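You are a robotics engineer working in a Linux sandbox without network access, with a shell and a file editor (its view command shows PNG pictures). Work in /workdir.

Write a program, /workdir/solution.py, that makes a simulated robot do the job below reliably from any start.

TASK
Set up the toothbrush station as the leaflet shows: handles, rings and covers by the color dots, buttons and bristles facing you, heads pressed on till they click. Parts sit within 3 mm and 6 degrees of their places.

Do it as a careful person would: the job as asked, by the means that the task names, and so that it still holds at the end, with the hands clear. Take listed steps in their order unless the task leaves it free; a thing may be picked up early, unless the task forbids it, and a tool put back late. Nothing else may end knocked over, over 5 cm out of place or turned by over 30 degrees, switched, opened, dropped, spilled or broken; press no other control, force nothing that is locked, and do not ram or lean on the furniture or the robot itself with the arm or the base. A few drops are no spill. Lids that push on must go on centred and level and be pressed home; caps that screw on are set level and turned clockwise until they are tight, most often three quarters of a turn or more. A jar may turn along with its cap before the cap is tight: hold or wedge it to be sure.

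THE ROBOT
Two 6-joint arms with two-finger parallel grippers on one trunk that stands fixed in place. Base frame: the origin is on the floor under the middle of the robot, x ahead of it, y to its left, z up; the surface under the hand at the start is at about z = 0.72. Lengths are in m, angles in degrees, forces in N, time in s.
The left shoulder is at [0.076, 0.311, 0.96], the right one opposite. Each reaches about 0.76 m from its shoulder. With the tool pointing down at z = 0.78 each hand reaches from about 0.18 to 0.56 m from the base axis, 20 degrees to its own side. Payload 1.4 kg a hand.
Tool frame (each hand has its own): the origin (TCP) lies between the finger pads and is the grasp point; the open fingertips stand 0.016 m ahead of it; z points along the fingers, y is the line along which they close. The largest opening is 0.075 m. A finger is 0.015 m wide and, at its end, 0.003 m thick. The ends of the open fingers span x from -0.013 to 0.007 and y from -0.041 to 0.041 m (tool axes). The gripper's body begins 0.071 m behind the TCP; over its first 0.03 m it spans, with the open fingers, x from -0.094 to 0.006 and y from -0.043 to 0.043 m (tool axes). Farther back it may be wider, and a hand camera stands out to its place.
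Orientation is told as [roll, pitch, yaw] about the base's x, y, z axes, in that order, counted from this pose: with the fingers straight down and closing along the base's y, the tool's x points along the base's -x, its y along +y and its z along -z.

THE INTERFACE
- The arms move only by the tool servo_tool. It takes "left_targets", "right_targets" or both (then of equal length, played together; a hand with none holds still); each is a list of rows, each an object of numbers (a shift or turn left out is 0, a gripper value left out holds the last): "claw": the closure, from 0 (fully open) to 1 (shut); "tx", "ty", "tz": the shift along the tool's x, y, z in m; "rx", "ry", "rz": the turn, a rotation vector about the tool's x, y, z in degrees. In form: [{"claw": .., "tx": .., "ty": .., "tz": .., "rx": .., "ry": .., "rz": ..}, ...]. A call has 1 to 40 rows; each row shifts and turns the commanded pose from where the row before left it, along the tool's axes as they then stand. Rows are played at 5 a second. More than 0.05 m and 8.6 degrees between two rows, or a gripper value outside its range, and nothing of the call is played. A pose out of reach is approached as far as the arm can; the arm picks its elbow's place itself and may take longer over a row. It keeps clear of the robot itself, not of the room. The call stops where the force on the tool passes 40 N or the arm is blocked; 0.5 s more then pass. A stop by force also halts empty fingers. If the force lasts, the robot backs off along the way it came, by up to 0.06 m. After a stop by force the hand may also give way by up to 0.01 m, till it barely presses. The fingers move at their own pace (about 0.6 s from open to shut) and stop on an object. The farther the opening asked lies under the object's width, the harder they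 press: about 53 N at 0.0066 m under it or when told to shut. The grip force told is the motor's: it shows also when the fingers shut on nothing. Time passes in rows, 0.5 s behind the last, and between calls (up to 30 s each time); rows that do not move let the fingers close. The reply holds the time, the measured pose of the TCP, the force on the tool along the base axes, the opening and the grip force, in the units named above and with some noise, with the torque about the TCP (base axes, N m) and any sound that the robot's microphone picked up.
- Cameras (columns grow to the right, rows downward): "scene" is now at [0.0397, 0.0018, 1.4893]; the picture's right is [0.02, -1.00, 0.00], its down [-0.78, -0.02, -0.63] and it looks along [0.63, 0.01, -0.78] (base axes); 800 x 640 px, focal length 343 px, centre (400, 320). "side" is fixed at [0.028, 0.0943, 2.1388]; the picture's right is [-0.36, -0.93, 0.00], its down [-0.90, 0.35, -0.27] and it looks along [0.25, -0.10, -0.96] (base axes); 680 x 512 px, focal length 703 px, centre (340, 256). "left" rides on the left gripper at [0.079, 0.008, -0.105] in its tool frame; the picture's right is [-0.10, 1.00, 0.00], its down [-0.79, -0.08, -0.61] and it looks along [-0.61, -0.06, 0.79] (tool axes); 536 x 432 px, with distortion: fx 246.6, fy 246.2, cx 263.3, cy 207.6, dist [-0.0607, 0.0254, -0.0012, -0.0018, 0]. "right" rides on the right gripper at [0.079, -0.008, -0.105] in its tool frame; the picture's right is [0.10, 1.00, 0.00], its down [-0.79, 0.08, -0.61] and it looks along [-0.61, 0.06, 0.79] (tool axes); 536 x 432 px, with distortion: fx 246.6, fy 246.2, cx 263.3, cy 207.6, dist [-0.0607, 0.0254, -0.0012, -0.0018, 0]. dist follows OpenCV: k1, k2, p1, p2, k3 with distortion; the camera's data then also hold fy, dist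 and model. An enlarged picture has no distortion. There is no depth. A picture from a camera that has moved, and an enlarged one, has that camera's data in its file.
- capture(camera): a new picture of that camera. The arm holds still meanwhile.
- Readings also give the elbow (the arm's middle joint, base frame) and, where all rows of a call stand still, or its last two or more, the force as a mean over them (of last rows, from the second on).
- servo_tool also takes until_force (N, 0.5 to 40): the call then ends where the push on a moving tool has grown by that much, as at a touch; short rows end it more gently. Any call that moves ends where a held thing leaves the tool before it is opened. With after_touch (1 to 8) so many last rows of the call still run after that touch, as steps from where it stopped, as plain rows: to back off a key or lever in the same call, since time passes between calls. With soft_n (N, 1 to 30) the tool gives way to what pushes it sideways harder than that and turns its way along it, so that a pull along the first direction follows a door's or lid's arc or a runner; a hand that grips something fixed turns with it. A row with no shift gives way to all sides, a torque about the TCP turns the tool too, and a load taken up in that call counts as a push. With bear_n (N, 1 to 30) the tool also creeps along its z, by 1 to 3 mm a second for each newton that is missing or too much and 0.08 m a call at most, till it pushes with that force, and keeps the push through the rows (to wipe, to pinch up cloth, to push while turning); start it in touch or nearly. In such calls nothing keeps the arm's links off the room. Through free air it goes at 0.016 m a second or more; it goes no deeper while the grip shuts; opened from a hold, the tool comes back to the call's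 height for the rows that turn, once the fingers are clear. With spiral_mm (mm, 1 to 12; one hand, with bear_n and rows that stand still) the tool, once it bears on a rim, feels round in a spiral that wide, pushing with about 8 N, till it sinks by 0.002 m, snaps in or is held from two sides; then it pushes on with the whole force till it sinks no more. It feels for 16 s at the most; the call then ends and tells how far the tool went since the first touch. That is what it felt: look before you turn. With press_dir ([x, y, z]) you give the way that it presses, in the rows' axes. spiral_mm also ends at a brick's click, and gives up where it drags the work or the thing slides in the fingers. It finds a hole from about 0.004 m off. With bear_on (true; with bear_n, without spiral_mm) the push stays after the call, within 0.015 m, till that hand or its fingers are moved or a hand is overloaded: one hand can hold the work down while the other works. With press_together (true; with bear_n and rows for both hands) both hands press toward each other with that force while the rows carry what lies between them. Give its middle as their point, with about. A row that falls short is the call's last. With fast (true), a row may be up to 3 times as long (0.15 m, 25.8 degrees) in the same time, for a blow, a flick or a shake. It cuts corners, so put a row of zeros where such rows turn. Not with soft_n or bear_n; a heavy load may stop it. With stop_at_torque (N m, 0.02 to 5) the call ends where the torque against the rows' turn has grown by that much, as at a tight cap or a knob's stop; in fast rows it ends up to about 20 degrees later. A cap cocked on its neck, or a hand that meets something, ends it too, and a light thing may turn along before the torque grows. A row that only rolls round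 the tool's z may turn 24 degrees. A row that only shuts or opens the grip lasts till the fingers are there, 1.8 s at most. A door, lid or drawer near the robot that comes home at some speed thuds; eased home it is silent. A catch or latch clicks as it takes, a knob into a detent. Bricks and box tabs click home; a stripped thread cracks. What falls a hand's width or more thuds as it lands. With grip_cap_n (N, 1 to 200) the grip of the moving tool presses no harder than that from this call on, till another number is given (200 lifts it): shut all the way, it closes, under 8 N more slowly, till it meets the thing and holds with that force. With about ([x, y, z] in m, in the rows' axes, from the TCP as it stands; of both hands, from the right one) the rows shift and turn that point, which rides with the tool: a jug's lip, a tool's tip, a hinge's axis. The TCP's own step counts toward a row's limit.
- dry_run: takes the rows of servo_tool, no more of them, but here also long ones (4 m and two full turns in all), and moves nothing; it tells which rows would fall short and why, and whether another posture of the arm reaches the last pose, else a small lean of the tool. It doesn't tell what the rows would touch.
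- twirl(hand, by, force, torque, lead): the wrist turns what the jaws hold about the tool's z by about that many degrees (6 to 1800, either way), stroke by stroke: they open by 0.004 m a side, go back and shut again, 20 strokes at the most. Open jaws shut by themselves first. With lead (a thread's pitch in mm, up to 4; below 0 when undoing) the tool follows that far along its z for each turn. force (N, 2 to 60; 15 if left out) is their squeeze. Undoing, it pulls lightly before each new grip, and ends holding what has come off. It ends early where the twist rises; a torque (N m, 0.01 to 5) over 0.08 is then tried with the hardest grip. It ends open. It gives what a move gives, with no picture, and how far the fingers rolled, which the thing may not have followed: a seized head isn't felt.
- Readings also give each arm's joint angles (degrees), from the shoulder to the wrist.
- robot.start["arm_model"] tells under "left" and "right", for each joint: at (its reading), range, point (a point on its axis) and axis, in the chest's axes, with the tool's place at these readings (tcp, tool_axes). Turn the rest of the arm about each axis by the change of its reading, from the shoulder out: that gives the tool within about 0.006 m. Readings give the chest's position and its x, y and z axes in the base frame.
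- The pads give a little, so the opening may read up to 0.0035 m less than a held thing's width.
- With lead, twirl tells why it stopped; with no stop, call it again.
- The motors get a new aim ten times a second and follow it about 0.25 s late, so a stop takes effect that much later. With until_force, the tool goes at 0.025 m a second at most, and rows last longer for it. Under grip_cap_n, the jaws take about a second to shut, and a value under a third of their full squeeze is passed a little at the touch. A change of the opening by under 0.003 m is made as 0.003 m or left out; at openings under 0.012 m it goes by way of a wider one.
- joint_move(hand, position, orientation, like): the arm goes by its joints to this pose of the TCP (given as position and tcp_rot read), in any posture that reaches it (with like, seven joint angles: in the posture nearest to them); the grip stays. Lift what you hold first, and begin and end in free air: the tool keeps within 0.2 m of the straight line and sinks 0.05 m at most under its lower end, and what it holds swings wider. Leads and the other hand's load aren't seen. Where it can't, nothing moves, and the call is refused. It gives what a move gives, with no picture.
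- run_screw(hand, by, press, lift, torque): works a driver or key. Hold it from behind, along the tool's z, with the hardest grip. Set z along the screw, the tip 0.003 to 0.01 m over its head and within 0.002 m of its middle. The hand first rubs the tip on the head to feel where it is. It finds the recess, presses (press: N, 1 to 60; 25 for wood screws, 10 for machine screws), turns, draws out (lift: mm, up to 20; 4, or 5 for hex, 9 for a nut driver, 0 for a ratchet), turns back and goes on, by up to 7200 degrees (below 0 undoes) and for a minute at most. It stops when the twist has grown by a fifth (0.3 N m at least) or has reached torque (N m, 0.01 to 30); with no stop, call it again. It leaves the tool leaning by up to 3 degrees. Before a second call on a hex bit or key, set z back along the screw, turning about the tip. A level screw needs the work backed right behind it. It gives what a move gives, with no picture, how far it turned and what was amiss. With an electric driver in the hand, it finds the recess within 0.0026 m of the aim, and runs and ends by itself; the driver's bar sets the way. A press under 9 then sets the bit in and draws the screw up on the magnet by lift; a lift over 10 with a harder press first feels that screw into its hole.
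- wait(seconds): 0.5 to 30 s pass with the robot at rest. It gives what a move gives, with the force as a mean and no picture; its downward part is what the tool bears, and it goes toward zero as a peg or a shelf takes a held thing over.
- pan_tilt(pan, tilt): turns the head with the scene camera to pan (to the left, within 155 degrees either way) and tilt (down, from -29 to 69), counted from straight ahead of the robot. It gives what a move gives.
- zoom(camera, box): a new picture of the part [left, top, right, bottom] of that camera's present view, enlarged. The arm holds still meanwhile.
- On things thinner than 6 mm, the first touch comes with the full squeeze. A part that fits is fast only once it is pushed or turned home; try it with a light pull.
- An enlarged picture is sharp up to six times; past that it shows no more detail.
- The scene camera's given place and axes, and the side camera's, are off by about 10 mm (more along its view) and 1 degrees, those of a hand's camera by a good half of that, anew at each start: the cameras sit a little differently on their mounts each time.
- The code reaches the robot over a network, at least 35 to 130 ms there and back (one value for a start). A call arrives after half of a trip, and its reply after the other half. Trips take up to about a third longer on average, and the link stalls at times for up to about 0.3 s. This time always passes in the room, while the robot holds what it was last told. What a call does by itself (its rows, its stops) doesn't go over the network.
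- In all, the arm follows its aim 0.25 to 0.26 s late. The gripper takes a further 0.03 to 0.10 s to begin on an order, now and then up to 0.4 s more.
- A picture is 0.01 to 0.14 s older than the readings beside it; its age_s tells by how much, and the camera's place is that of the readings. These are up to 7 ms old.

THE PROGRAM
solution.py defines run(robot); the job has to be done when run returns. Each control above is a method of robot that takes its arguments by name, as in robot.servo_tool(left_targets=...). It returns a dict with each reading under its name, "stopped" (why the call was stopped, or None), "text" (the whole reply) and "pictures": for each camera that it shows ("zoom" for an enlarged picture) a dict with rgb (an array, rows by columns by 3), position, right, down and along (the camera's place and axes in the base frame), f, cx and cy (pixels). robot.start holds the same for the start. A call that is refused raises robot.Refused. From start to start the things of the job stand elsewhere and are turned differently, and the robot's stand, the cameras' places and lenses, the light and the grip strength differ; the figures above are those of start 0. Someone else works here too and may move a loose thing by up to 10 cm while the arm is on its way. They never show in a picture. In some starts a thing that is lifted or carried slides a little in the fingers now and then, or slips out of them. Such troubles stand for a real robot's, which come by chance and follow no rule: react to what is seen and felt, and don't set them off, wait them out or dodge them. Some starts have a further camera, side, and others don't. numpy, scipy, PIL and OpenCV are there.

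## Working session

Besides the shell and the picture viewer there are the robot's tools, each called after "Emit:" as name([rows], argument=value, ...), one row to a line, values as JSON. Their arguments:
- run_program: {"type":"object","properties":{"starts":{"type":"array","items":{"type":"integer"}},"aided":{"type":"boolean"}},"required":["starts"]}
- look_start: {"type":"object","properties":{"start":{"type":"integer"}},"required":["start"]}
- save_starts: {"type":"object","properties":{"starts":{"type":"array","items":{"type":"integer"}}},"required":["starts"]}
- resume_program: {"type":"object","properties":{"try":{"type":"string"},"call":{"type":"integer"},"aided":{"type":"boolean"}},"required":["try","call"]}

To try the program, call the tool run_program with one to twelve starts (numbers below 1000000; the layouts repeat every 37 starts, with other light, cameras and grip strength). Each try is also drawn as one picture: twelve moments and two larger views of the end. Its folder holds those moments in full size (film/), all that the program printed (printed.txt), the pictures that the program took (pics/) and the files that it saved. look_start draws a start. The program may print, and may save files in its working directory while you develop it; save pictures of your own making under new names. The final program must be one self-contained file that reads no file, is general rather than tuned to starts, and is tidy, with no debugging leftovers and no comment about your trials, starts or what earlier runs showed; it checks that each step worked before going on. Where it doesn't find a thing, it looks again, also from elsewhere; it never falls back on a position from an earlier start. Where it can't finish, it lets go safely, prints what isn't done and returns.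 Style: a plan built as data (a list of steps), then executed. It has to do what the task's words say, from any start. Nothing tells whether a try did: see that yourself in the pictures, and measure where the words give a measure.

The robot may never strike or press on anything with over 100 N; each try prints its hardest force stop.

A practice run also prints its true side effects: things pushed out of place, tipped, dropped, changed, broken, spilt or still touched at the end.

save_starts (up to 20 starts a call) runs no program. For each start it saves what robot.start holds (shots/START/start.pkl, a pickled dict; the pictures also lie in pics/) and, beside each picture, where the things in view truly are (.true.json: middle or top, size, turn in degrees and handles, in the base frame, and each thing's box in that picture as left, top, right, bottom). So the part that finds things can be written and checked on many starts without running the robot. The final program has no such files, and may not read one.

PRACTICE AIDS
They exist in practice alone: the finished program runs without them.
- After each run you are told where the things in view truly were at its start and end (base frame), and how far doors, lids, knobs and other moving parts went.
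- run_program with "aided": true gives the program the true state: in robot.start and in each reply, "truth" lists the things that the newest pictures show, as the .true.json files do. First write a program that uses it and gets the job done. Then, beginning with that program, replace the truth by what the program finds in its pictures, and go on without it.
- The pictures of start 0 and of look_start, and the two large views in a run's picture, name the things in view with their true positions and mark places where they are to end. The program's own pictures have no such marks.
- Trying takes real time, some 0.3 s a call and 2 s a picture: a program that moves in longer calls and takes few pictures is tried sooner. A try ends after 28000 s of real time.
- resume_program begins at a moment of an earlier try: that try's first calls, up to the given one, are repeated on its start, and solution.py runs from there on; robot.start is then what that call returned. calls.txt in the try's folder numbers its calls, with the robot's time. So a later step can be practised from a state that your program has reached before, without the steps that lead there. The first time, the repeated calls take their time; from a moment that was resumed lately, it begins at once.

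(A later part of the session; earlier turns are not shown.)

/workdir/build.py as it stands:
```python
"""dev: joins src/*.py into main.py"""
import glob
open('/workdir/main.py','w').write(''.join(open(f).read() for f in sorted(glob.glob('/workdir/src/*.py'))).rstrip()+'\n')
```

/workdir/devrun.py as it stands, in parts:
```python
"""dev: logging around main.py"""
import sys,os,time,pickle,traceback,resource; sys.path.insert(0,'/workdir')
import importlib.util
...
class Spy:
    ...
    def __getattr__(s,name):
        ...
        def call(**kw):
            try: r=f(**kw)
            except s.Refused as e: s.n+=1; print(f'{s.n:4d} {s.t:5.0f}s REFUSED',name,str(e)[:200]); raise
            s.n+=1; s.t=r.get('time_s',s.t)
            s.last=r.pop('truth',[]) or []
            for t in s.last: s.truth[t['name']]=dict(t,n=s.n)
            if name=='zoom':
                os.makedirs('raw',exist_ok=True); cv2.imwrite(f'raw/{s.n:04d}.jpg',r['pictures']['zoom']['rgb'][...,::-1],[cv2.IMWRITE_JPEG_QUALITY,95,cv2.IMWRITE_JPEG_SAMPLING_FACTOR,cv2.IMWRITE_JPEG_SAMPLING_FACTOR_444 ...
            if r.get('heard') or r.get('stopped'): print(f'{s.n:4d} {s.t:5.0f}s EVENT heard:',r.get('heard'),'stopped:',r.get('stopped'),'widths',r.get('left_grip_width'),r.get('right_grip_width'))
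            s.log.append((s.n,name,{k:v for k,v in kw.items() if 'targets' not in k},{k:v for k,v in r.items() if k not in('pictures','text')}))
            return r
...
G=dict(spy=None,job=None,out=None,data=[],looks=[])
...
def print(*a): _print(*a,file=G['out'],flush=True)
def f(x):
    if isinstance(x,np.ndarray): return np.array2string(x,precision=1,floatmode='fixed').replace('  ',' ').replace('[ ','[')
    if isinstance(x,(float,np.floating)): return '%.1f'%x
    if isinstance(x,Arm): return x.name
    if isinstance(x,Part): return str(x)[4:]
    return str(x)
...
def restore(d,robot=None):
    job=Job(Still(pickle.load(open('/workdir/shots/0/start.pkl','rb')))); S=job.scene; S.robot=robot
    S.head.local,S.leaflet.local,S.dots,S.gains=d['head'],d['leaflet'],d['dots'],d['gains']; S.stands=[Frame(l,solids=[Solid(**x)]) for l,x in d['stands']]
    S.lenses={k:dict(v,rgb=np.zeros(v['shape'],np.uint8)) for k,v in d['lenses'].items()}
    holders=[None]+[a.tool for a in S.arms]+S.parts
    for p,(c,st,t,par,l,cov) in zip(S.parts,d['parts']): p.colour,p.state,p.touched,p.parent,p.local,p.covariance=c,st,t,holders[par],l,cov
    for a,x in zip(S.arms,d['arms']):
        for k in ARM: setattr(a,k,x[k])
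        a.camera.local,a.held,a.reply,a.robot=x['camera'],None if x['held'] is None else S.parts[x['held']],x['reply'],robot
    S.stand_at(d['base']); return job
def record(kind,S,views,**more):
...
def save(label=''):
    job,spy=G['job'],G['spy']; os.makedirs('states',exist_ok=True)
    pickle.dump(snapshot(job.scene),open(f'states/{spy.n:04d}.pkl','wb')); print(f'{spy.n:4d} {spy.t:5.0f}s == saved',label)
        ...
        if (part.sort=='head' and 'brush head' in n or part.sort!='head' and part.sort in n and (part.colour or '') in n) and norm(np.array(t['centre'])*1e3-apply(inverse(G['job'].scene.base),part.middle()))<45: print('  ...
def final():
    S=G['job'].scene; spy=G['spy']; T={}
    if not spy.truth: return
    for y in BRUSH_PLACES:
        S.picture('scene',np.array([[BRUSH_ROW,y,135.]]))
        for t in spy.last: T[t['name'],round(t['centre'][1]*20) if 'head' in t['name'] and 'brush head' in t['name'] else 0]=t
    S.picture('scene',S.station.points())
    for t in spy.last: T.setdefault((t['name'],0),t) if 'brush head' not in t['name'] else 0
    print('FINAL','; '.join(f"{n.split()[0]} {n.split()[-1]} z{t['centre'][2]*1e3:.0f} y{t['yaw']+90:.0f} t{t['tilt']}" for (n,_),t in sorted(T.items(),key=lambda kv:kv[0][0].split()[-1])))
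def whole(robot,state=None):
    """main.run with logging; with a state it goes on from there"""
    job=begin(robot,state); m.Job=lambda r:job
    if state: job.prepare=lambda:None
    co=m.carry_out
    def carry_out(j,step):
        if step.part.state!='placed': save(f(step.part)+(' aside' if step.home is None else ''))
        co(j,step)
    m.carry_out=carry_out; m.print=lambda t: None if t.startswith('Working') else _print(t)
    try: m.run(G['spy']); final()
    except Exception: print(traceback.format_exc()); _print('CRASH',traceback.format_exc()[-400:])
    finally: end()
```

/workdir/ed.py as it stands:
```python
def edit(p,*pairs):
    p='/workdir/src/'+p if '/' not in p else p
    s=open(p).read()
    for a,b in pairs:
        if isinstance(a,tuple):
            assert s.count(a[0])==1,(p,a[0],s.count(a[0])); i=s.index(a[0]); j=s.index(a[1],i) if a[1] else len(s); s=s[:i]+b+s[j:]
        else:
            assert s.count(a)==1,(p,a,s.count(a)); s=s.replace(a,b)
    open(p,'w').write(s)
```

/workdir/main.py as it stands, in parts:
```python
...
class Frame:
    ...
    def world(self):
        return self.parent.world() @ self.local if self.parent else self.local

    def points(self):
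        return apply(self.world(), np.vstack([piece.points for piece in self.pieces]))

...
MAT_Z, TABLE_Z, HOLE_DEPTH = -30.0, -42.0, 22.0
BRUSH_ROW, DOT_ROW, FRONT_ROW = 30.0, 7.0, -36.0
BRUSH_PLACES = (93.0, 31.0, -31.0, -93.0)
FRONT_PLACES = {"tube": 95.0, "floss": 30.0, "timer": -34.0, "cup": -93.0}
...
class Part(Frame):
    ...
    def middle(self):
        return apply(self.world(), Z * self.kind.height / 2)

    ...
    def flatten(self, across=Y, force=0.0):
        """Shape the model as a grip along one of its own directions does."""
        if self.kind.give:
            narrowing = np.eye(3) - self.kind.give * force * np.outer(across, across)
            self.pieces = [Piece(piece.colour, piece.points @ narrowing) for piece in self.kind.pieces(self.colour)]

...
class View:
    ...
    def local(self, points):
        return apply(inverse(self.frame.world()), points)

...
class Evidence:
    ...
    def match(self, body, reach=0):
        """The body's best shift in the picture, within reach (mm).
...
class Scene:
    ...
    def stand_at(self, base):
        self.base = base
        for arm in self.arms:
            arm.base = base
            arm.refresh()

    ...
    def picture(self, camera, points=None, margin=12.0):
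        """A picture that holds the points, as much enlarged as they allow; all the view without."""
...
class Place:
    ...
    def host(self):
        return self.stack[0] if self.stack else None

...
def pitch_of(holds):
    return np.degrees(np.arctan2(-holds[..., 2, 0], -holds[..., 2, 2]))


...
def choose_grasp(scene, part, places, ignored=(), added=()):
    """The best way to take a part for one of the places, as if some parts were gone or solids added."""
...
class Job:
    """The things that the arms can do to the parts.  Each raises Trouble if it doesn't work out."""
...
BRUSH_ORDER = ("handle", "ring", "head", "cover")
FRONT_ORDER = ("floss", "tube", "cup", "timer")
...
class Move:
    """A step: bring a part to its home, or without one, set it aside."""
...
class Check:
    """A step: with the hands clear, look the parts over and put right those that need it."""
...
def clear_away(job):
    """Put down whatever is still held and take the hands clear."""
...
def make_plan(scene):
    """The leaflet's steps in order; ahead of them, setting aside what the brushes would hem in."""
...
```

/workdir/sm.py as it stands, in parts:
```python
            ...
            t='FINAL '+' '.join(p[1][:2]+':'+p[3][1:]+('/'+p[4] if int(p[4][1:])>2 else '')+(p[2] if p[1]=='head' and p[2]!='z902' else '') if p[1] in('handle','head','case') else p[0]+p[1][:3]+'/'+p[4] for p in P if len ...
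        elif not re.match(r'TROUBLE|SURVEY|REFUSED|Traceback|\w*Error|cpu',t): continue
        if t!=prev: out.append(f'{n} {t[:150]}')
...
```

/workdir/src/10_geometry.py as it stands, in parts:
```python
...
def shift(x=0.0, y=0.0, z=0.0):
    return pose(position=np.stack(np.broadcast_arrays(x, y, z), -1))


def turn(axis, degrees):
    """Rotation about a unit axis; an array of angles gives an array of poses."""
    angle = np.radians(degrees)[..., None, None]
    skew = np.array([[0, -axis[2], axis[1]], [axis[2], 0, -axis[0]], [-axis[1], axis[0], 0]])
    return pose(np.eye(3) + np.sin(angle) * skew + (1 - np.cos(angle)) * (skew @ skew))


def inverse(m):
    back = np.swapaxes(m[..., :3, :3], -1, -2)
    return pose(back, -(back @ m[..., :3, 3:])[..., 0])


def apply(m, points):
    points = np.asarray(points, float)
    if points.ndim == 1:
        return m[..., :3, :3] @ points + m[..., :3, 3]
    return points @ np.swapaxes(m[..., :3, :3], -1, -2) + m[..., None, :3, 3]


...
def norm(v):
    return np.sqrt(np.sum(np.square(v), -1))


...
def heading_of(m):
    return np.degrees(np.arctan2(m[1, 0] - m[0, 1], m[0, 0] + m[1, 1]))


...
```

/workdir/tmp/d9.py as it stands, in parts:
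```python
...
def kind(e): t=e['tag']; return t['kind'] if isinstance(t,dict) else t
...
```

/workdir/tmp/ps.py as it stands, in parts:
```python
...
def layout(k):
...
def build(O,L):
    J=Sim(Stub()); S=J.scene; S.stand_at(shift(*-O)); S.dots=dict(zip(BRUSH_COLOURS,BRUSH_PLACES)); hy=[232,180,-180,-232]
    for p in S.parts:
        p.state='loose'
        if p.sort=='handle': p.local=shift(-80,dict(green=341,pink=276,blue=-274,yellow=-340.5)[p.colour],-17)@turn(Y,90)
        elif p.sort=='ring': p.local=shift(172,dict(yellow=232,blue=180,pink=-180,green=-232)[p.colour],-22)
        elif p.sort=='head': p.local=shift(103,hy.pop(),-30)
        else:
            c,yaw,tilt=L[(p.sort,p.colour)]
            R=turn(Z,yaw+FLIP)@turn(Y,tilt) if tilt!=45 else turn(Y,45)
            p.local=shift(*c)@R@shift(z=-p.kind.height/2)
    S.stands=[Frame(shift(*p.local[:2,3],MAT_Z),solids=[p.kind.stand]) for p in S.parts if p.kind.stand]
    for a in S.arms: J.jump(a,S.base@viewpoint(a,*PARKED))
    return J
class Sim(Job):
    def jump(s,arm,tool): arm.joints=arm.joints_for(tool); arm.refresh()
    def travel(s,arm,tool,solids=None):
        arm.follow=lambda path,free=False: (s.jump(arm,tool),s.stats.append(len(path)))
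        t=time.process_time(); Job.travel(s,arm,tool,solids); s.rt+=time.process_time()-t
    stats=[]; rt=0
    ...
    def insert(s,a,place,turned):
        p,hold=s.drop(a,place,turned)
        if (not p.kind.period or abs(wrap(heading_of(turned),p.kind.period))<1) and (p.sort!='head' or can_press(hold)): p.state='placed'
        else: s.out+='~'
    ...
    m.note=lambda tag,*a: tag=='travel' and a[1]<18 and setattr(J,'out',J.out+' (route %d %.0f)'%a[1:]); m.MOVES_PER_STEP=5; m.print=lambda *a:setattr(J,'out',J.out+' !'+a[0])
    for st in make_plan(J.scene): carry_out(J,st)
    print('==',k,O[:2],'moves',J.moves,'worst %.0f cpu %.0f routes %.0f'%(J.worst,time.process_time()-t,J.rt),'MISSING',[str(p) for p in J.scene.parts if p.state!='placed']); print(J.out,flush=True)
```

```bash
cd /workdir && cat src/70_grasps.py src/32_kinds.py src/35_colour.py
```

```text
# ---------------------------------------------------------------- choosing grasps

PITCHES = np.r_[-170:50:10, 50:90:5, 90:181:10]
AROUND = np.arange(0, 360, 15)
FINGERTIP = FINGER[0, 0]
SPARE_OPENING = 14.0
LIFT, FIRST_LOOK = 36.0, 10.0
TIGHT, TIGHTEST = 2.0, -2.0
DETOUR = 14.0           # the cost of putting something down and taking it again
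STEEPEST_PRESS = 36.0
SPOTS = [(x, y * side) for y in (462, 540) for x in (0, -75, 75) for side in (1, -1)]


def beyond(value, scale):
    """A cost that sets in softly where a value turns positive."""
    return (np.maximum(value, 0) / scale) ** 2


@dataclass
class Place:
    """Where a part can be put: its "home" in a hole or on a stack of parts, or aside on the table."""

    local: np.ndarray
    stack: tuple = ()
    manner: str = "home"        # else "upright" or "lying"
    crowding: float = 0.0

    def host(self):
        return self.stack[0] if self.stack else None

    def pose(self):
        return self.host().world() @ self.local if self.stack else self.local

    def frames(self, kind):
        """The ways to turn a part there."""
        if self.manner != "lying":
            return self.pose() @ turn(Z, AROUND)
        lying = turn(Z, AROUND - AROUND % 30) @ turn(Y, 90) @ turn(Z, 12 * AROUND)
        return shift(z=kind.solids[0].half[0]) @ self.pose() @ lying @ shift(z=-kind.height / 2)

    def detours(self, part, sides):
        """The cost of what is left to do, for each side that the part is held from and each frame."""
        if self.manner == "lying":
            return 2 * DETOUR + self.crowding + abs(wrap(AROUND)) / 15 + np.zeros((len(sides), 1))
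        off = abs(wrap(AROUND - sides[:, None], part.kind.period or 15))
        if self.manner == "upright":
            return np.full(off.shape, DETOUR + self.crowding + 12 * (part.sort == "head"))
        return np.where(off < 1, 0, np.inf if part.sort == "floss" else DETOUR + off / 20)

    def takes(self, part, lenience=0.0):
        """Whether a part, as last seen, sits here as it should."""
        off = inverse(self.pose()) @ part.world()
        askew = abs(wrap(heading_of(off), part.kind.period)) if part.kind.period else 0
        return (norm(off[:2, 3]) < 2.5 + lenience and abs(off[2, 3]) < 2.5 + lenience
                and angle_between(off[:3, 2], Z) < 4.5 + lenience and askew < 3 + 2 * lenience)


@dataclass
class Grasp:
    arm: Arm
    hold: np.ndarray        # the tool's pose in the part's frame
    opening: float
    cost: float
    tools: np.ndarray       # poses that the hand goes through, taking the part and putting it


def spots_for(scene, part):
    """Free places on the table."""
    others = [solid for thing in scene.seen() if thing.state != "held" for solid in thing.placed_solids()]
    places = []
    for x, y in SPOTS:
        room = min(solid.distance(np.array([x, y, MAT_Z])) for solid in others + scene.table.solids[1:])
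        for manner in ("upright", "lying")[:1 + (part.sort != "ring")] * int(room > 45):
            places.append(Place(shift(x, y, TABLE_Z), (), manner, 1 + beyond(130 - room, 40)))
    return places


def standoff(part, holds):
    """How far back along the fingers the hand is clear of the part."""
    balls = np.vstack([solid.balls() for solid in part.solids])
    x, _, z = np.moveaxis(apply(inverse(holds), balls[:, :3]), -1, 0)
    return FINGERTIP + 8 - ((z - balls[:, 3]) * (abs(x + 8) < 22 + balls[:, 3])).min(-1)


def manners_for(part, arm):
    """Tool poses on a part from one side, their costs for each side, and the opening for each side."""
    kind = part.kind
    pitch, height, bite = np.array(list(product(PITCHES, kind.holds, kind.bites)), float).T
    manners = shift(z=height) @ aimed(0, pitch) @ shift(x=3, z=bite - FINGERTIP)
    costs = 0.06 * abs(height - kind.holds[0]) + 0.4 * (kind.bites[0] - bite)
    costs[clearance([(manners, arm.link_bunches[6])], kind.solids) < 5] = np.inf
    costs = costs[:, None] + np.where(AROUND % kind.flats == 0, 0, np.inf)
    if part.sort == "handle":
        costs[np.outer((BUTTONS[0] < height) & (height < BUTTONS[1]), abs(wrap(AROUND, 180)) > 45)] = np.inf
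    widths = np.ptp(turn(Z, AROUND)[:, :3, 1] @ np.vstack([piece.points for piece in part.pieces]).T, axis=1)
    return manners, costs, widths + SPARE_OPENING


def pitch_of(holds):
    return np.degrees(np.arctan2(-holds[..., 2, 0], -holds[..., 2, 2]))


def can_press(holds):
    return angle_between(holds[..., :3, 2], -Z) < STEEPEST_PRESS


def setting_costs(arm, part, holds):
    """How badly each hold suits setting the part in: its foot has to show, and a head be pressed."""
    eye, foot = (holds @ arm.camera.local)[..., :3, 3], inverse(holds @ arm.camera.local)[..., :3, 3]
    costs = (((pitch_of(holds) - part.kind.pitch) / 25) ** 2).clip(0, 6)
    costs += beyond(angle_between(foot, Z) - 28, 5) + beyond(35 - angle_between(eye, Z), 4)
    return costs + DETOUR * (part.sort == "head") * ~can_press(holds)


def posture_costs(arm, tools):
    joints = arm.joints_for(tools)
    margin = joint_margin(joints)
    costs = beyond(22 - margin, 9) + beyond(62 - joints[..., 2], 6) + (joints[..., 4:] - (90, 0)) ** 2 @ (1e-4, 1e-4)
    return joints, np.where(margin > 4, costs, np.inf)


def taking(tools, backs):
    """Poses that the hand passes to take a part: at it, coming in, and having lifted it."""
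    return [tools, tools @ shift(z=-0.5 * backs), tools @ shift(z=-backs - FIRST_LOOK), shift(z=LIFT) @ tools]


def putting(kind, tools, backs):
    return [tools, tools @ shift(z=-0.5 * backs), tools @ shift(z=-backs), shift(z=kind.hover) @ tools]


def passage_costs(arm, passage, openings, obstacles, costs):
    """Adds to the costs what it costs to have the hand at the poses of each passage."""
    costs = costs + np.where(passage[0][..., 2, 2] < 0.3, 0.0, np.inf)
    open_ = np.isfinite(costs)
    openings = np.broadcast_to(openings, costs.shape)[open_]
    postures, own = zip(*(posture_costs(arm, tools[open_]) for tools in passage))
    own = own[0] + 0.2 * sum(own[1:])
    for joints in postures:
        live = np.isfinite(own)
        if live.any():
            gaps = arm.gaps(joints[live], obstacles, openings[live])
            own[live] += np.where(gaps > TIGHTEST, (12 / np.maximum(gaps, TIGHT)) ** 2 + 20 * (TIGHT - gaps).clip(0), np.inf)
    costs[open_] += own
    return costs


def doubt_costs(arm, part, tools, obstacles):
    """The cost of taking a part where the camera can't see it, or in a way that has failed."""
    costs = 4.0 * (arm.sight(tools, obstacles) < 0)
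    for missed in part.missed:
        costs += 2.5 * (angle_between(tools[:, :3, 0], missed[:3, 0]) + angle_between(tools[:, :3, 2], missed[:3, 2]) < 25)
    return costs


def choose_grasp(scene, part, places, ignored=(), added=()):
    """The best way to take a part for one of the places, as if some parts were gone or solids added."""
    best = Grasp(None, None, 0, np.inf, None)
    for arm in scene.arms if places else ():
        manners, costs, openings = manners_for(part, arm)
        holds, backs = turn(Z, AROUND) @ manners[:, None], standoff(part, manners)[:, None]
        obstacles = [*scene.obstacles(arm, [*part.chain(), *ignored]), *added]
        tools = part.world() @ holds
        picking = passage_costs(arm, taking(tools, backs), openings, obstacles, costs)
        picking[np.isfinite(picking)] += doubt_costs(arm, part, tools[np.isfinite(picking)], obstacles)
        for place in places:
            before = picking[:, :, None] + place.detours(part, AROUND)
            if place.manner == "home":
                before += setting_costs(arm, part, manners)[:, None, None]
            sides, costs = before.argmin(1), before.min(1)
            tools = place.frames(part.kind) @ manners[:, None]
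            costs = passage_costs(arm, putting(part.kind, tools, backs), openings[sides],
                                  scene.obstacles(arm, [part, *place.stack, *ignored]), np.where(costs < best.cost, costs, np.inf))
            manner, frame = np.unravel_index(np.argmin(costs), costs.shape)
            if costs[manner, frame] < best.cost:
                hold, side = holds[manner, sides[manner, frame]], sides[manner, frame]
                passed = np.array(taking(part.world() @ hold, backs[manner, 0]) + putting(part.kind, tools[manner, frame], backs[manner, 0]))
                best = Grasp(arm, hold, openings[side], costs[manner, frame], passed)
    return best


def choose_put(scene, arm, places, home):
    """The best place for the part in the hand, and the part's pose relative to that place.

    Of spots aside, that one is best from where the part gets to its home most easily.
    """
    part, options = arm.held, []
    hold = inverse(part.local)
    side = np.degrees(np.arctan2(-hold[0, 1], hold[1, 1]))
    for place in places:
        poses = place.frames(part.kind) @ turn(Z, -side * (place.manner == "lying"))
        costs = place.detours(part, np.zeros(1))[0] + (place.manner == "home") * setting_costs(arm, part, hold)
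        costs = passage_costs(arm, putting(part.kind, poses @ hold, standoff(part, hold)), arm.opening + SPARE_OPENING,
                              scene.obstacles(arm, [part, *place.stack]), costs)
        options.append((costs.min(), place, inverse(place.pose()) @ poses[np.argmin(costs)]))
    options.sort(key=lambda option: option[0])
    if home is None or options[0][1] is home:
        return options[0]

    def with_sequel(option):
        cost, place, turned = option
        there = Part(part.sort, part.colour)
        there.local = place.pose() @ turned
        return cost + min(choose_grasp(scene, there, [home], [part]).cost, 2 * DETOUR)
    return min([option for option in options if option[1] is not home][:5], key=with_sequel)


def choose_viewpoint(scene, part, random):
    """An arm, and a pose from which its camera sees a part from near by; partly left to chance."""
    options = []
    for arm in scene.arms:
        tools = shift(*part.middle()) @ aimed(*corners(AROUND, (-20, 10, 40), (0,)).T[:2]) @ shift(z=-90)
        costs = passage_costs(arm, [tools], arm.opening, scene.obstacles(arm), random.uniform(0, 3, len(tools)))
        options.append((costs.min(), arm, tools[np.argmin(costs)]))
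    cost, arm, tool = min(options, key=lambda option: option[0])
    if not np.isfinite(cost):
        raise Trouble(f"{part} is out of reach")
    return arm, tool


def find_blocker(scene, part, places, grasp, spared):
    """A loose part that had better be moved out of the way first, if there is one."""
    movable = [other for other in scene.parts if other.movable() and other is not part and other not in spared]
    if grasp.cost < DETOUR or not movable:
        return None
    freed = choose_grasp(scene, part, places, movable)
    if freed.cost + DETOUR * 0.6 >= grasp.cost:
        return None
    joints = freed.arm.joints_for(freed.tools)
    return min(movable, key=lambda other: freed.arm.gaps(joints, other.placed_solids(), freed.opening).min())


def would_be_hemmed_in(scene, part):
    """Whether a part would be much harder to take once the brushes stand."""
    if part.state != "loose" or abs(part.middle()[1]) > 200:
        return False
    top = KINDS["cover"].seat + KINDS["cover"].height - HOLE_DEPTH
    brushes = [rod(13, 0, top).moved(shift(BRUSH_ROW, y)) for y in BRUSH_PLACES]
    gone = [other for other in scene.parts if other.sort in ("handle", "ring", "head", "cover")]
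    return choose_grasp(scene, part, [part.home], gone, brushes).cost > DETOUR


# ---------------------------------------------------------------- the parts

@dataclass(frozen=True)
class Kind:
    """What is known of a kind of part.  Its origin is the middle of its lower end."""

    pieces: object
    solids: tuple
    period: float                       # turn about its axis that changes nothing; 0 if round
    holds: tuple                        # heights at which the pads take it, best first
    squeeze: float
    seat: float = -HOLE_DEPTH           # height of its origin over the station's top or a handle's foot
    gate: float = HOLE_DEPTH            # how far over its seat it has to be lined up
    play: float = 0.6                   # how well it has to be lined up there
    flats: float = 15.0                 # angle between the directions that the fingers may close along
    bites: tuple = (10, 7, 5)           # how far the fingertips may reach past the hold
    pitch: float = 25.0                 # best lean of the fingers from its axis
    weight: float = 0.1
    give: float = 0.0                   # share by which a newton of grip flattens it
    stand: Solid = None                 # the rails or the peg that it is laid out on
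    peg: float = 0.0                    # how high that holds it over the mat
    rests: tuple = ("upright", "lying", "leaning", "upside down")

    @property
    def height(self):
        return max(solid.at[2, 3] + solid.half[2] for solid in self.solids)

    @property
    def hover(self):
        """How far over its seat it is clear of what takes it."""
        return max(self.gate, (SHAFT_TOP - self.seat) * (self.seat > 0)) + 14


SHOULDER_TOP, COLLAR_TOP, SHAFT_TOP = 122.0, 128.5, 146.8
BUTTONS = (58, 95)
KINDS = {
    "handle": Kind(handle_pieces, (rod(13, 0, SHOULDER_TOP), rod(4.5, SHOULDER_TOP, SHAFT_TOP)), 360,
                   (68, 76, 60, 52, 44, 108), 40, pitch=55, weight=0.8, stand=box((10, 85), (-26, 26), (0, 4), slack=7)),
    "tube": Kind(tube_pieces, (rod(14, 0, 40), box((-11, 11), (-18, 18), (40, 66), 8), box((-7, 7), (-20.6, 20.6), (66, 99.5))),
                 180, (48, 56, 36, 12), 13, flats=90, pitch=35, weight=0.3, give=0.01),
    "cup": Kind(cup_pieces, (rod(20.1, 0, 48),), 0, (41, 33, 12), 10, play=0.5),
    "floss": Kind(floss_pieces, (box((-7.9, 7.9), (-19.7, 19.7), (0, 49.8)),), 180, (41, 33, 22, 10), 20, play=0.45, flats=90),
    "timer": Kind(timer_pieces, (rod(10, 0, 70),), 0, (66, 56, 46, 35, 24, 14, 4), 18),
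    "cover": Kind(cover_pieces, (rod(12.5, 0, 31),), 0, (19, 25, 12), 14, COLLAR_TOP + 38, 28, play=0.8),
    "head": Kind(head_pieces, (rod(8, 0, 66),), 360, (18,), 45, COLLAR_TOP, SHAFT_TOP - COLLAR_TOP,
                 pitch=5, stand=rod(3, 0, 15, slack=4)),
    "ring": Kind(ring_pieces, (rod(10, 0, 6),), 0, (3.5,), 14, SHOULDER_TOP, COLLAR_TOP - SHOULDER_TOP,
                 bites=(3.5, 2), pitch=20, stand=rod(5, 0, 14, slack=4), peg=8, rests=("upright", "leaning")),
}


class Part(Frame):
    """One thing to set up.  Its state is "unseen", "loose", "held" or "placed"."""

    def __init__(self, sort, colour=None):
        self.sort, self.colour, self.kind = sort, colour, KINDS[sort]
        super().__init__(pieces=self.kind.pieces(colour), solids=self.kind.solids)
        self.state, self.touched, self.home = "unseen", False, None
        self.missed = []                # the hand's poses in the failed tries to take it

    def __str__(self):
        return f"the {self.colour} {self.sort}" if self.colour else f"the {self.sort}"

    def middle(self):
        return apply(self.world(), Z * self.kind.height / 2)

    def spin(self, degrees):
        """Turn the model about its axis; the doubt stays as it lies in the world."""
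        both = np.kron(np.eye(2), turn(Z, degrees)[:3, :3])
        self.local, self.covariance = self.local @ turn(Z, degrees), both.T @ self.covariance @ both

    def flatten(self, across=Y, force=0.0):
        """Shape the model as a grip along one of its own directions does."""
        if self.kind.give:
            narrowing = np.eye(3) - self.kind.give * force * np.outer(across, across)
            self.pieces = [Piece(piece.colour, piece.points @ narrowing) for piece in self.kind.pieces(self.colour)]

    def lose(self):
        self.flatten()
        self.attach(None)
        self.state = "unseen"

    def movable(self):
        """Whether it may be set aside: what still waits on its peg or rails had better stay there."""
        return self.state == "loose" and (self.touched or self.kind.stand is None)


# ---------------------------------------------------------------- colours

# Hue, its half width, and the ranges of saturation and brightness under neutral light.
PALETTE = {
    "blue": (212, 13, 0.37, 2, 25, 999), "green": (125, 26, 0.27, 2, 25, 999),
    "pink": (341, 16, 0.22, 0.55, 25, 999), "yellow": (50, 9, 0.52, 2, 25, 999),
    "purple": (279, 38, 0.20, 2, 25, 999), "red": (5, 10, 0.51, 2, 25, 999),
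    "teal": (169, 17, 0.37, 2, 20, 999), "orange": (25, 10, 0.53, 2, 25, 999),
    "white": (0, 999, -1, 0.155, 68, 999), "steel": (0, 999, -1, 0.17, 35, 999),
    "bristle": (204, 17, 0.04, 0.58, 40, 999), "sand": (43, 10, 0.33, 0.54, 40, 999),
    "dark": (0, 999, -1, 0.24, -99, 92), "hole": (0, 999, -1, 2, -99, 135),
    "dot": (0, 999, 0.2, 2, 40, 999), "mat": (172, 24, 0.11, 0.33, 25, 175),
    "wood": (36, 11, 0.18, 0.47, 60, 999), "paper": (0, 999, -1, 0.2, 100, 999),
}
COLOURS = list(PALETTE)
BRUSH_COLOURS = COLOURS[:4]
COLOUR_TABLE = np.array(list(PALETTE.values()), np.float32)
MAT_TINT = np.array([0.87, 1.08, 1.05])


def balanced(image, gains):
    """The image under channel gains, such that what was overexposed stays so."""
    return np.minimum(image * (gains / gains.min()), 255)


def membership(colours, kinds, shade=0.0, sheen=0.0):
    """How well RGB values (rows, columns, 3) fit the palette entries of their rows or cells.

    Glare shifts the hue of colours, and light from the wooden table warms neutral ones.
    In full shade, they may be as dark as they like; with sheen, they may be paler and further off.
    """
    hue, saturation, value = np.moveaxis(cv2.cvtColor(np.maximum(colours, 1), cv2.COLOR_RGB2HSV), -1, 0)
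    middle, width, pale, vivid, dim, bright = np.moveaxis(COLOUR_TABLE[kinds], -1, 0)
    glare = np.clip((value - 246) / 8, 0, 1)
    warmth = (width > 180) * np.clip(2 - abs(wrap(hue - 32)) / 20, 0, 1)
    saturation = saturation * (1 - 0.45 * warmth) * value / (value + 12 * shade)
    dim = dim - shade * (dim + 15).clip(0)
    margins = [(width + 15 * glare + 20 * sheen - abs(wrap(hue - middle))) / 7,
               (saturation - pale * (1 - 0.4 * sheen) + 0.08 * glare) / 0.08,
               (vivid + 0.1 * sheen - saturation) / 0.08, (value - dim) / 30, (bright - value) / 40]
    return np.clip(0.5 + np.min(margins, 0), 0, 1)


def unlikeness(colours, kinds):
    """How far RGB values lie from their palette entries in the plane of hue and saturation."""
    hue, saturation, value = np.moveaxis(cv2.cvtColor(np.maximum(colours, 1), cv2.COLOR_RGB2HSV), -1, 0)
    middle, width, pale, *_ = np.moveaxis(COLOUR_TABLE[kinds], -1, 0)
    typical = (width < 180) * (pale + 0.25) * np.exp(1j * np.radians(middle))
    return abs(saturation * value / (value + 10) * np.exp(1j * np.radians(hue)) - typical)
```

```bash
cd /workdir && python - <<'EOF'
from ed import edit
edit('/workdir/devrun.py',
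("""    co=m.carry_out
    def carry_out(j,step):
        if step.part.state!='placed': save(f(step.part)+(' aside' if step.home is None else ''))
        co(j,step)
    m.carry_out=carry_out; m.print""","""    co,cc=Move.carry_out,Check.carry_out
    def carry_out(step,j):
        if step.part.state!='placed': save(f(step.part)+(' aside' if step.home is None else ''))
        co(step,j)
    def check(step,j):
        save('check'); cc(step,j)
        if [p for p in j.scene.parts if p.sort=='head' and p.state=='placed'] and not [p for p in j.scene.parts if p.sort=='cover' and p.touched]: heads()
    Move.carry_out=carry_out; Check.carry_out=check; m.print"""),
("def final():","""def heads():
    S=G['job'].scene; spy=G['spy']; out=[]
    if not spy.truth: return
    for p in S.parts:
        if p.sort=='head' and p.state=='placed':
            S.picture('scene',p.points(),2); c=apply(inverse(S.base),p.middle())
            L=[t for t in spy.last if 'brush head' in t['name'] and norm(np.array(t['centre'])*1e3-c)<30]; H=[t for t in spy.last if 'handle' in t['name'] and p.colour in t['name']]
            out.append(f"{p.colour} {L[0]['yaw']+90 if L else '?'} (handle {H[0]['yaw']+90 if H else '?'}; believed {heading_of(p.world()):.0f} {heading_of(p.parent.world()):.0f})")
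    print('HEADS','; '.join(out))
def final():"""),
("            s.log.append(","""            odd=[k for k in r if not re.match(r'(left|right)_|time_s|chest|head pan|stopped|text|pictures|heard|truth',k)]
            if odd: print(f'{s.n:4d} {s.t:5.0f}s EVENT odd:',[(k,r[k]) for k in odd])
            s.log.append("""),
("import sys,os,time","import re,sys,os,time"),
("    S.stand_at(d['base']); return job","""    for a in S.arms:
        if a.held: a.held.flatten(a.held.local[1,:3],a.reply[a.name+'_finger_force'])
    S.stand_at(d['base']); return job"""))
edit('/workdir/sm.py',("TROUBLE|SURVEY","TROUBLE|HEADS|astray|SURVEY"))
edit('/workdir/tmp/ps.py',("    for st in make_plan(J.scene): carry_out(J,st)","""    for st in make_plan(J.scene):
        if isinstance(st,Move): st.carry_out(J)
        else:
            clear_away(J); J.out+=' CHECK['+' '.join('%.0f'%choose_grasp(J.scene,p,[p.home]).cost for p in st.parts if p.sort=='handle')+']'"""),
("        t=time.process_time(); Job.travel","        arm.relax=lambda stopped=True:None\n        t=time.process_time(); Job.travel"))
EOF
cat tmp/keys.py; python tmp/keys.py 018 | head -30; python build.py; (timeout 560 python tmp/ps.py 0 1 2 3 4 5 > tmp/ps_a.txt 2>&1 &  timeout 560 python tmp/ps.py 6 7 8 9 10 11 > tmp/ps_b.txt 2>&1; wait); cat tmp/ps_a.txt tmp/ps_b.txt
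```

```text
import pickle,glob,sys,re
for pre in sys.argv[1:]:
  for d in sorted(glob.glob(f'/workdir/runs/{pre}*')):
    try: C=pickle.load(open(d+'/calls.pkl','rb'))
    except OSError: continue
    for n,name,kw,r in C:
        for k,v in r.items():
            if not re.match(r"(left|right)(_| joints allow)|\d\.\d\d times|stopped|time_s|head pan|chest|heard|taken",k): print(d[-11:],n,name,k,v,r.get('left_joint angles'),r.get('right_joint angles'))
/018_start5 1303 servo_tool the left forearm leant on something, up to 15 N  [35.0, 18.8, 0.0, 127.1, 32.9, 79.2, 30.4] [-45.4, -1.8, 0.0, 99.8, 71.4, 82.8, -30.0]
/018_start5 1308 servo_tool the left forearm leant on something, up to 11 N  [34.9, 18.8, 0.0, 127.1, 33.1, 79.2, 30.3] [-45.4, -1.8, 0.0, 99.8, 71.4, 82.8, -30.0]
/018_start5 1309 servo_tool the left forearm leant on something, up to 10 N  [43.0, 21.3, 0.0, 128.5, 40.0, 87.1, 39.1] [-45.4, -1.8, 0.0, 99.8, 71.4, 82.8, -30.0]
/018_start5 1378 servo_tool the left forearm leant on something, up to 19 N  [35.6, 20.0, 0.0, 124.2, 39.7, 82.8, 34.2] [-45.8, -1.8, 0.0, 99.5, 71.8, 82.4, -30.2]
/018_start5 1381 servo_tool the left forearm leant on something, up to 14 N  [36.6, 19.3, 0.0, 124.2, 40.5, 82.7, 34.2] [-45.8, -1.8, 0.0, 99.5, 71.8, 82.4, -30.2]
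== 0 [407. -20.] moves 20 worst 15 cpu 39 routes 14 MISSING []
 pink_handle[l 13 p65 s-0] blue_handle[r 14 p65 s-0] CHECK[3 1 3 2] CHECK[5 5 5 5] CHECK[6 5 6 5] floss[r 15 p30 s90] CHECK[14 5 12 7]
== 1 [307. -20.] moves 24 worst 24 cpu 53 routes 16 MISSING []
 green_handle[l 21 p70 s-0]>u[ 75. 540.] yellow_handle[r 21 p70 s-0]>u[ -75. -540.] pink_handle[l 24 p70 s-0]>u[-75. 540.] blue_handle[r 24 p70 s-0]>u[ -75. -540.] CHECK[6 2 6 2] green_head[l 9 p0 s-0] CHECK[16 6 16 13] CHECK[47 6 47 17] floss[r 9 p20 s90] tube[l 13 p20 s90] cup[r 12 p55 s-165] timer[r 7 p50 s-60] CHECK[47 7 47 7]
== 2 [357. -20.] moves 20 worst 15 cpu 46 routes 20 MISSING []
 green_handle[l 6 p70 s-0] yellow_handle[r 7 p70 s-0] (route 10 11) pink_handle[l 14 p65 s-0] (route 10 9) blue_handle[r 15 p65 s-0] CHECK[5 2 5 3] CHECK[9 8 9 6] CHECK[11 9 11 6] floss[r 12 p30 s90] tube[l 14 p10 s90] CHECK[14 7 14 7]
== 3 [357. -20.] moves 21 worst 16 cpu 48 routes 20 MISSING []
 green_handle[l 6 p70 s-0] yellow_handle[r 7 p70 s-0] (route 10 11) pink_handle[l 14 p65 s-0] blue_handle[r 15 p65 s-0] CHECK[5 2 5 2] CHECK[9 7 9 6] CHECK[11 8 11 7] floss[l 16 p20 s-0]>u[-75. 540.] floss[l 12 p20 s90] tube[l 12 p20 s-90] cup[l 7 p55 s75] CHECK[14 7 14 7]
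== 4 [407. -20.] moves 20 worst 14 cpu 38 routes 15 MISSING []
 pink_handle[l 13 p65 s-0] blue_handle[r 14 p65 s-0] CHECK[3 1 3 1] green_head[l 9 p20 s-15] CHECK[5 5 5 5] pink_cover[l 14 p80 s-0] CHECK[6 5 6 5] floss[r 7 p50 s180] CHECK[14 5 12 7]
== 5 [357.  30.] moves 26 worst 24 cpu 62 routes 23 MISSING ['the floss']
 floss[l 16 p10 s180]>u[  0. 540.] timer[r 24 p75 s-0]>u[ -75. -540.] green_handle[l 6 p70 s-0] (route 10 10) yellow_handle[r 6 p70 s-0] (route 10 12) pink_handle[l 19 p70 s-15] blue_handle[r 15 p65 s-0] CHECK[5 1 5 1] CHECK[9 5 9 6] pink_cover[l 16 p80 s-15] CHECK[10 5 11 8] floss[l 16 p0 s180]>u[-75. 540.] floss[l 16 p0 s180]>u[-75. 540.] floss[l 16 p0 s180]>u[-75. 540.] floss[l 16 p0 s180]>u[-75. 540.] floss[l 16 p0 s180]>u[-75. 540.] tube[l 9 p65 s-90] CHECK[12 6 14 8]
== 6 [407.  30.] moves 20 worst 14 cpu 40 routes 14 MISSING []
 pink_handle[l 13 p65 s-0] blue_handle[r 14 p65 s-0] CHECK[3 1 3 1] green_head[l 8 p10 s-30] CHECK[5 5 6 5] CHECK[6 5 6 5] floss[r 6 p40 s-0] tube[l 6 p60 s90] CHECK[14 5 12 8]
== 7 [357. -70.] moves 21 worst 36 cpu 49 routes 21 MISSING []
 floss[r 16 p10 s90]>u[ -75. -540.] green_handle[l 7 p70 s-0] (route 10 13) yellow_handle[r 9 p65 s-0] pink_handle[l 18 p75 s-15] blue_handle[r 15 p65 s-0] CHECK[5 3 5 2] yellow_ring[l 6 p30 s-15] CHECK[9 6 9 5] blue_cover[r 36 p-70 s-165] CHECK[11 6 11 5] floss[r 14 p30 s90] tube[l 10 p50 s-90] cup[l 7 p50 s-75] CHECK[14 8 14 7]
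== 8 [407. -20.] moves 20 worst 14 cpu 37 routes 15 MISSING []
 pink_handle[l 13 p65 s-0] blue_handle[r 14 p65 s-0] CHECK[3 1 3 2] CHECK[5 5 5 5] CHECK[6 5 6 5] floss[r 8 p50 s-0] CHECK[14 5 12 7]
== 9 [407.  30.] moves 20 worst 14 cpu 41 routes 15 MISSING []
 pink_handle[l 13 p65 s-0] blue_handle[r 14 p65 s-0] CHECK[3 1 3 2] CHECK[5 5 6 5] CHECK[6 5 6 5] cup[l 6 p40 s105] CHECK[14 5 12 8]
== 10 [307. -70.] moves 25 worst 31 cpu 55 routes 16 MISSING []
 green_handle[l 22 p70 s-0]>u[ 75. 540.] yellow_handle[r 20 p70 s-0]>u[ -75. -540.] pink_handle[l 31 p70 s-15]>u[ 75. 540.] blue_handle[r 22 p75 s-0]>u[ -75. -540.] CHECK[6 2 6 2] yellow_ring[r 12 p40 s60] CHECK[16 9 16 5] CHECK[47 10 47 5] floss[l 16 p20 s180]>u[  0. 540.] floss[l 8 p20 s90] cup[r 12 p55 s135] timer[r 7 p50 s-135] CHECK[47 8 47 6]
== 11 [357. -70.] moves 21 worst 17 cpu 48 routes 20 MISSING []
 green_handle[l 7 p70 s-0] yellow_handle[r 9 p65 s-0] (route 10 9) pink_handle[l 14 p65 s-0] (route 10 9) blue_handle[r 15 p65 s-0] CHECK[5 2 5 3] yellow_ring[l 6 p30 s-15] CHECK[9 6 9 6] pink_cover[l 10 p75 s-0] CHECK[11 6 11 6] floss[l 17 p40 s-0]>u[  0. 462.] floss[l 10 p20 s-90] tube[r 11 p20 s90] CHECK[14 8 14 7]
```

```bash
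cd /workdir && cat > tmp/f5.py <<'EOF'
import sys; sys.path.insert(0,'/workdir'); sys.path.insert(0,'/workdir/tmp')
from ps import *
print(FRONT_PLACES,FRONT_ROW,BRUSH_ROW,BRUSH_PLACES)
for O in [(307,-70),(307,-20),(307,30),(357,-70),(357,-20),(357,30),(407,-70),(407,-20),(407,30)]:
    _,L=layout(5); J=build(np.array([*O,762.]),L); S=J.scene; plan=make_plan(S)
    for p in S.parts:
        if p.sort in BRUSH_ORDER: p.local=p.home.local; p.parent=p.home.host(); p.state='placed'
        else: p.state='unseen'
    out=f'{O}'
    for sort in FRONT_ORDER:
        p=[q for q in S.parts if q.sort==sort][0]; p.state='loose'; p.touched=True; out+=f' | {sort}'
        for side in (1,-1):
            best=None
            for yaw in ((0,90) if p.kind.period else (0,)):
                p.local=shift(0,462*side,TABLE_Z)@turn(Z,yaw)
                g=choose_grasp(S,p,[p.home])
                if best is None or g.cost<best.cost: best=g
            out+=' %.0f'%best.cost+(f'(p{pitch_of(best.hold):.0f})' if best.hold is not None else '')
        p.local=p.home.local; p.state='placed'
    print(out,flush=True)
EOF
python tmp/f5.py
```

```text
{'tube': 95.0, 'floss': 30.0, 'timer': -34.0, 'cup': -93.0} -36.0 30.0 (93.0, 31.0, -31.0, -93.0)
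(307, -70) | floss 8(p20) 11(p20) | tube 9(p50) 11(p20) | cup 21(p50) 11(p55) | timer 9(p20) 6(p50)
(307, -20) | floss 10(p20) 9(p20) | tube 8(p55) 11(p20) | cup 21(p50) 12(p55) | timer 9(p20) 5(p50)
(307, 30) | floss 12(p20) 8(p20) | tube 7(p60) 11(p20) | cup 19(p-10) 11(p55) | timer 9(p20) 5(p55)
(357, -70) | floss 10(p20) 15(p30) | tube 9(p50) 11(p20) | cup 6(p50) 8(p50) | timer 4(p50) 4(p50)
(357, -20) | floss 12(p20) 11(p20) | tube 8(p55) 11(p20) | cup 6(p50) 7(p50) | timer 3(p50) 3(p50)
(357, 30) | floss 21(p20) 9(p20) | tube 6(p60) 11(p20) | cup 5(p50) 6(p50) | timer 3(p50) 3(p50)
(407, -70) | floss 4(p40) 4(p40) | tube 4(p30) 4(p30) | cup 4(p40) 4(p40) | timer 2(p40) 2(p40)
(407, -20) | floss 4(p40) 4(p40) | tube 3(p30) 4(p30) | cup 4(p40) 4(p40) | timer 2(p40) 2(p40)
(407, 30) | floss 4(p40) 4(p40) | tube 3(p30) 4(p30) | cup 4(p40) 4(p40) | timer 2(p40) 2(p40)
```

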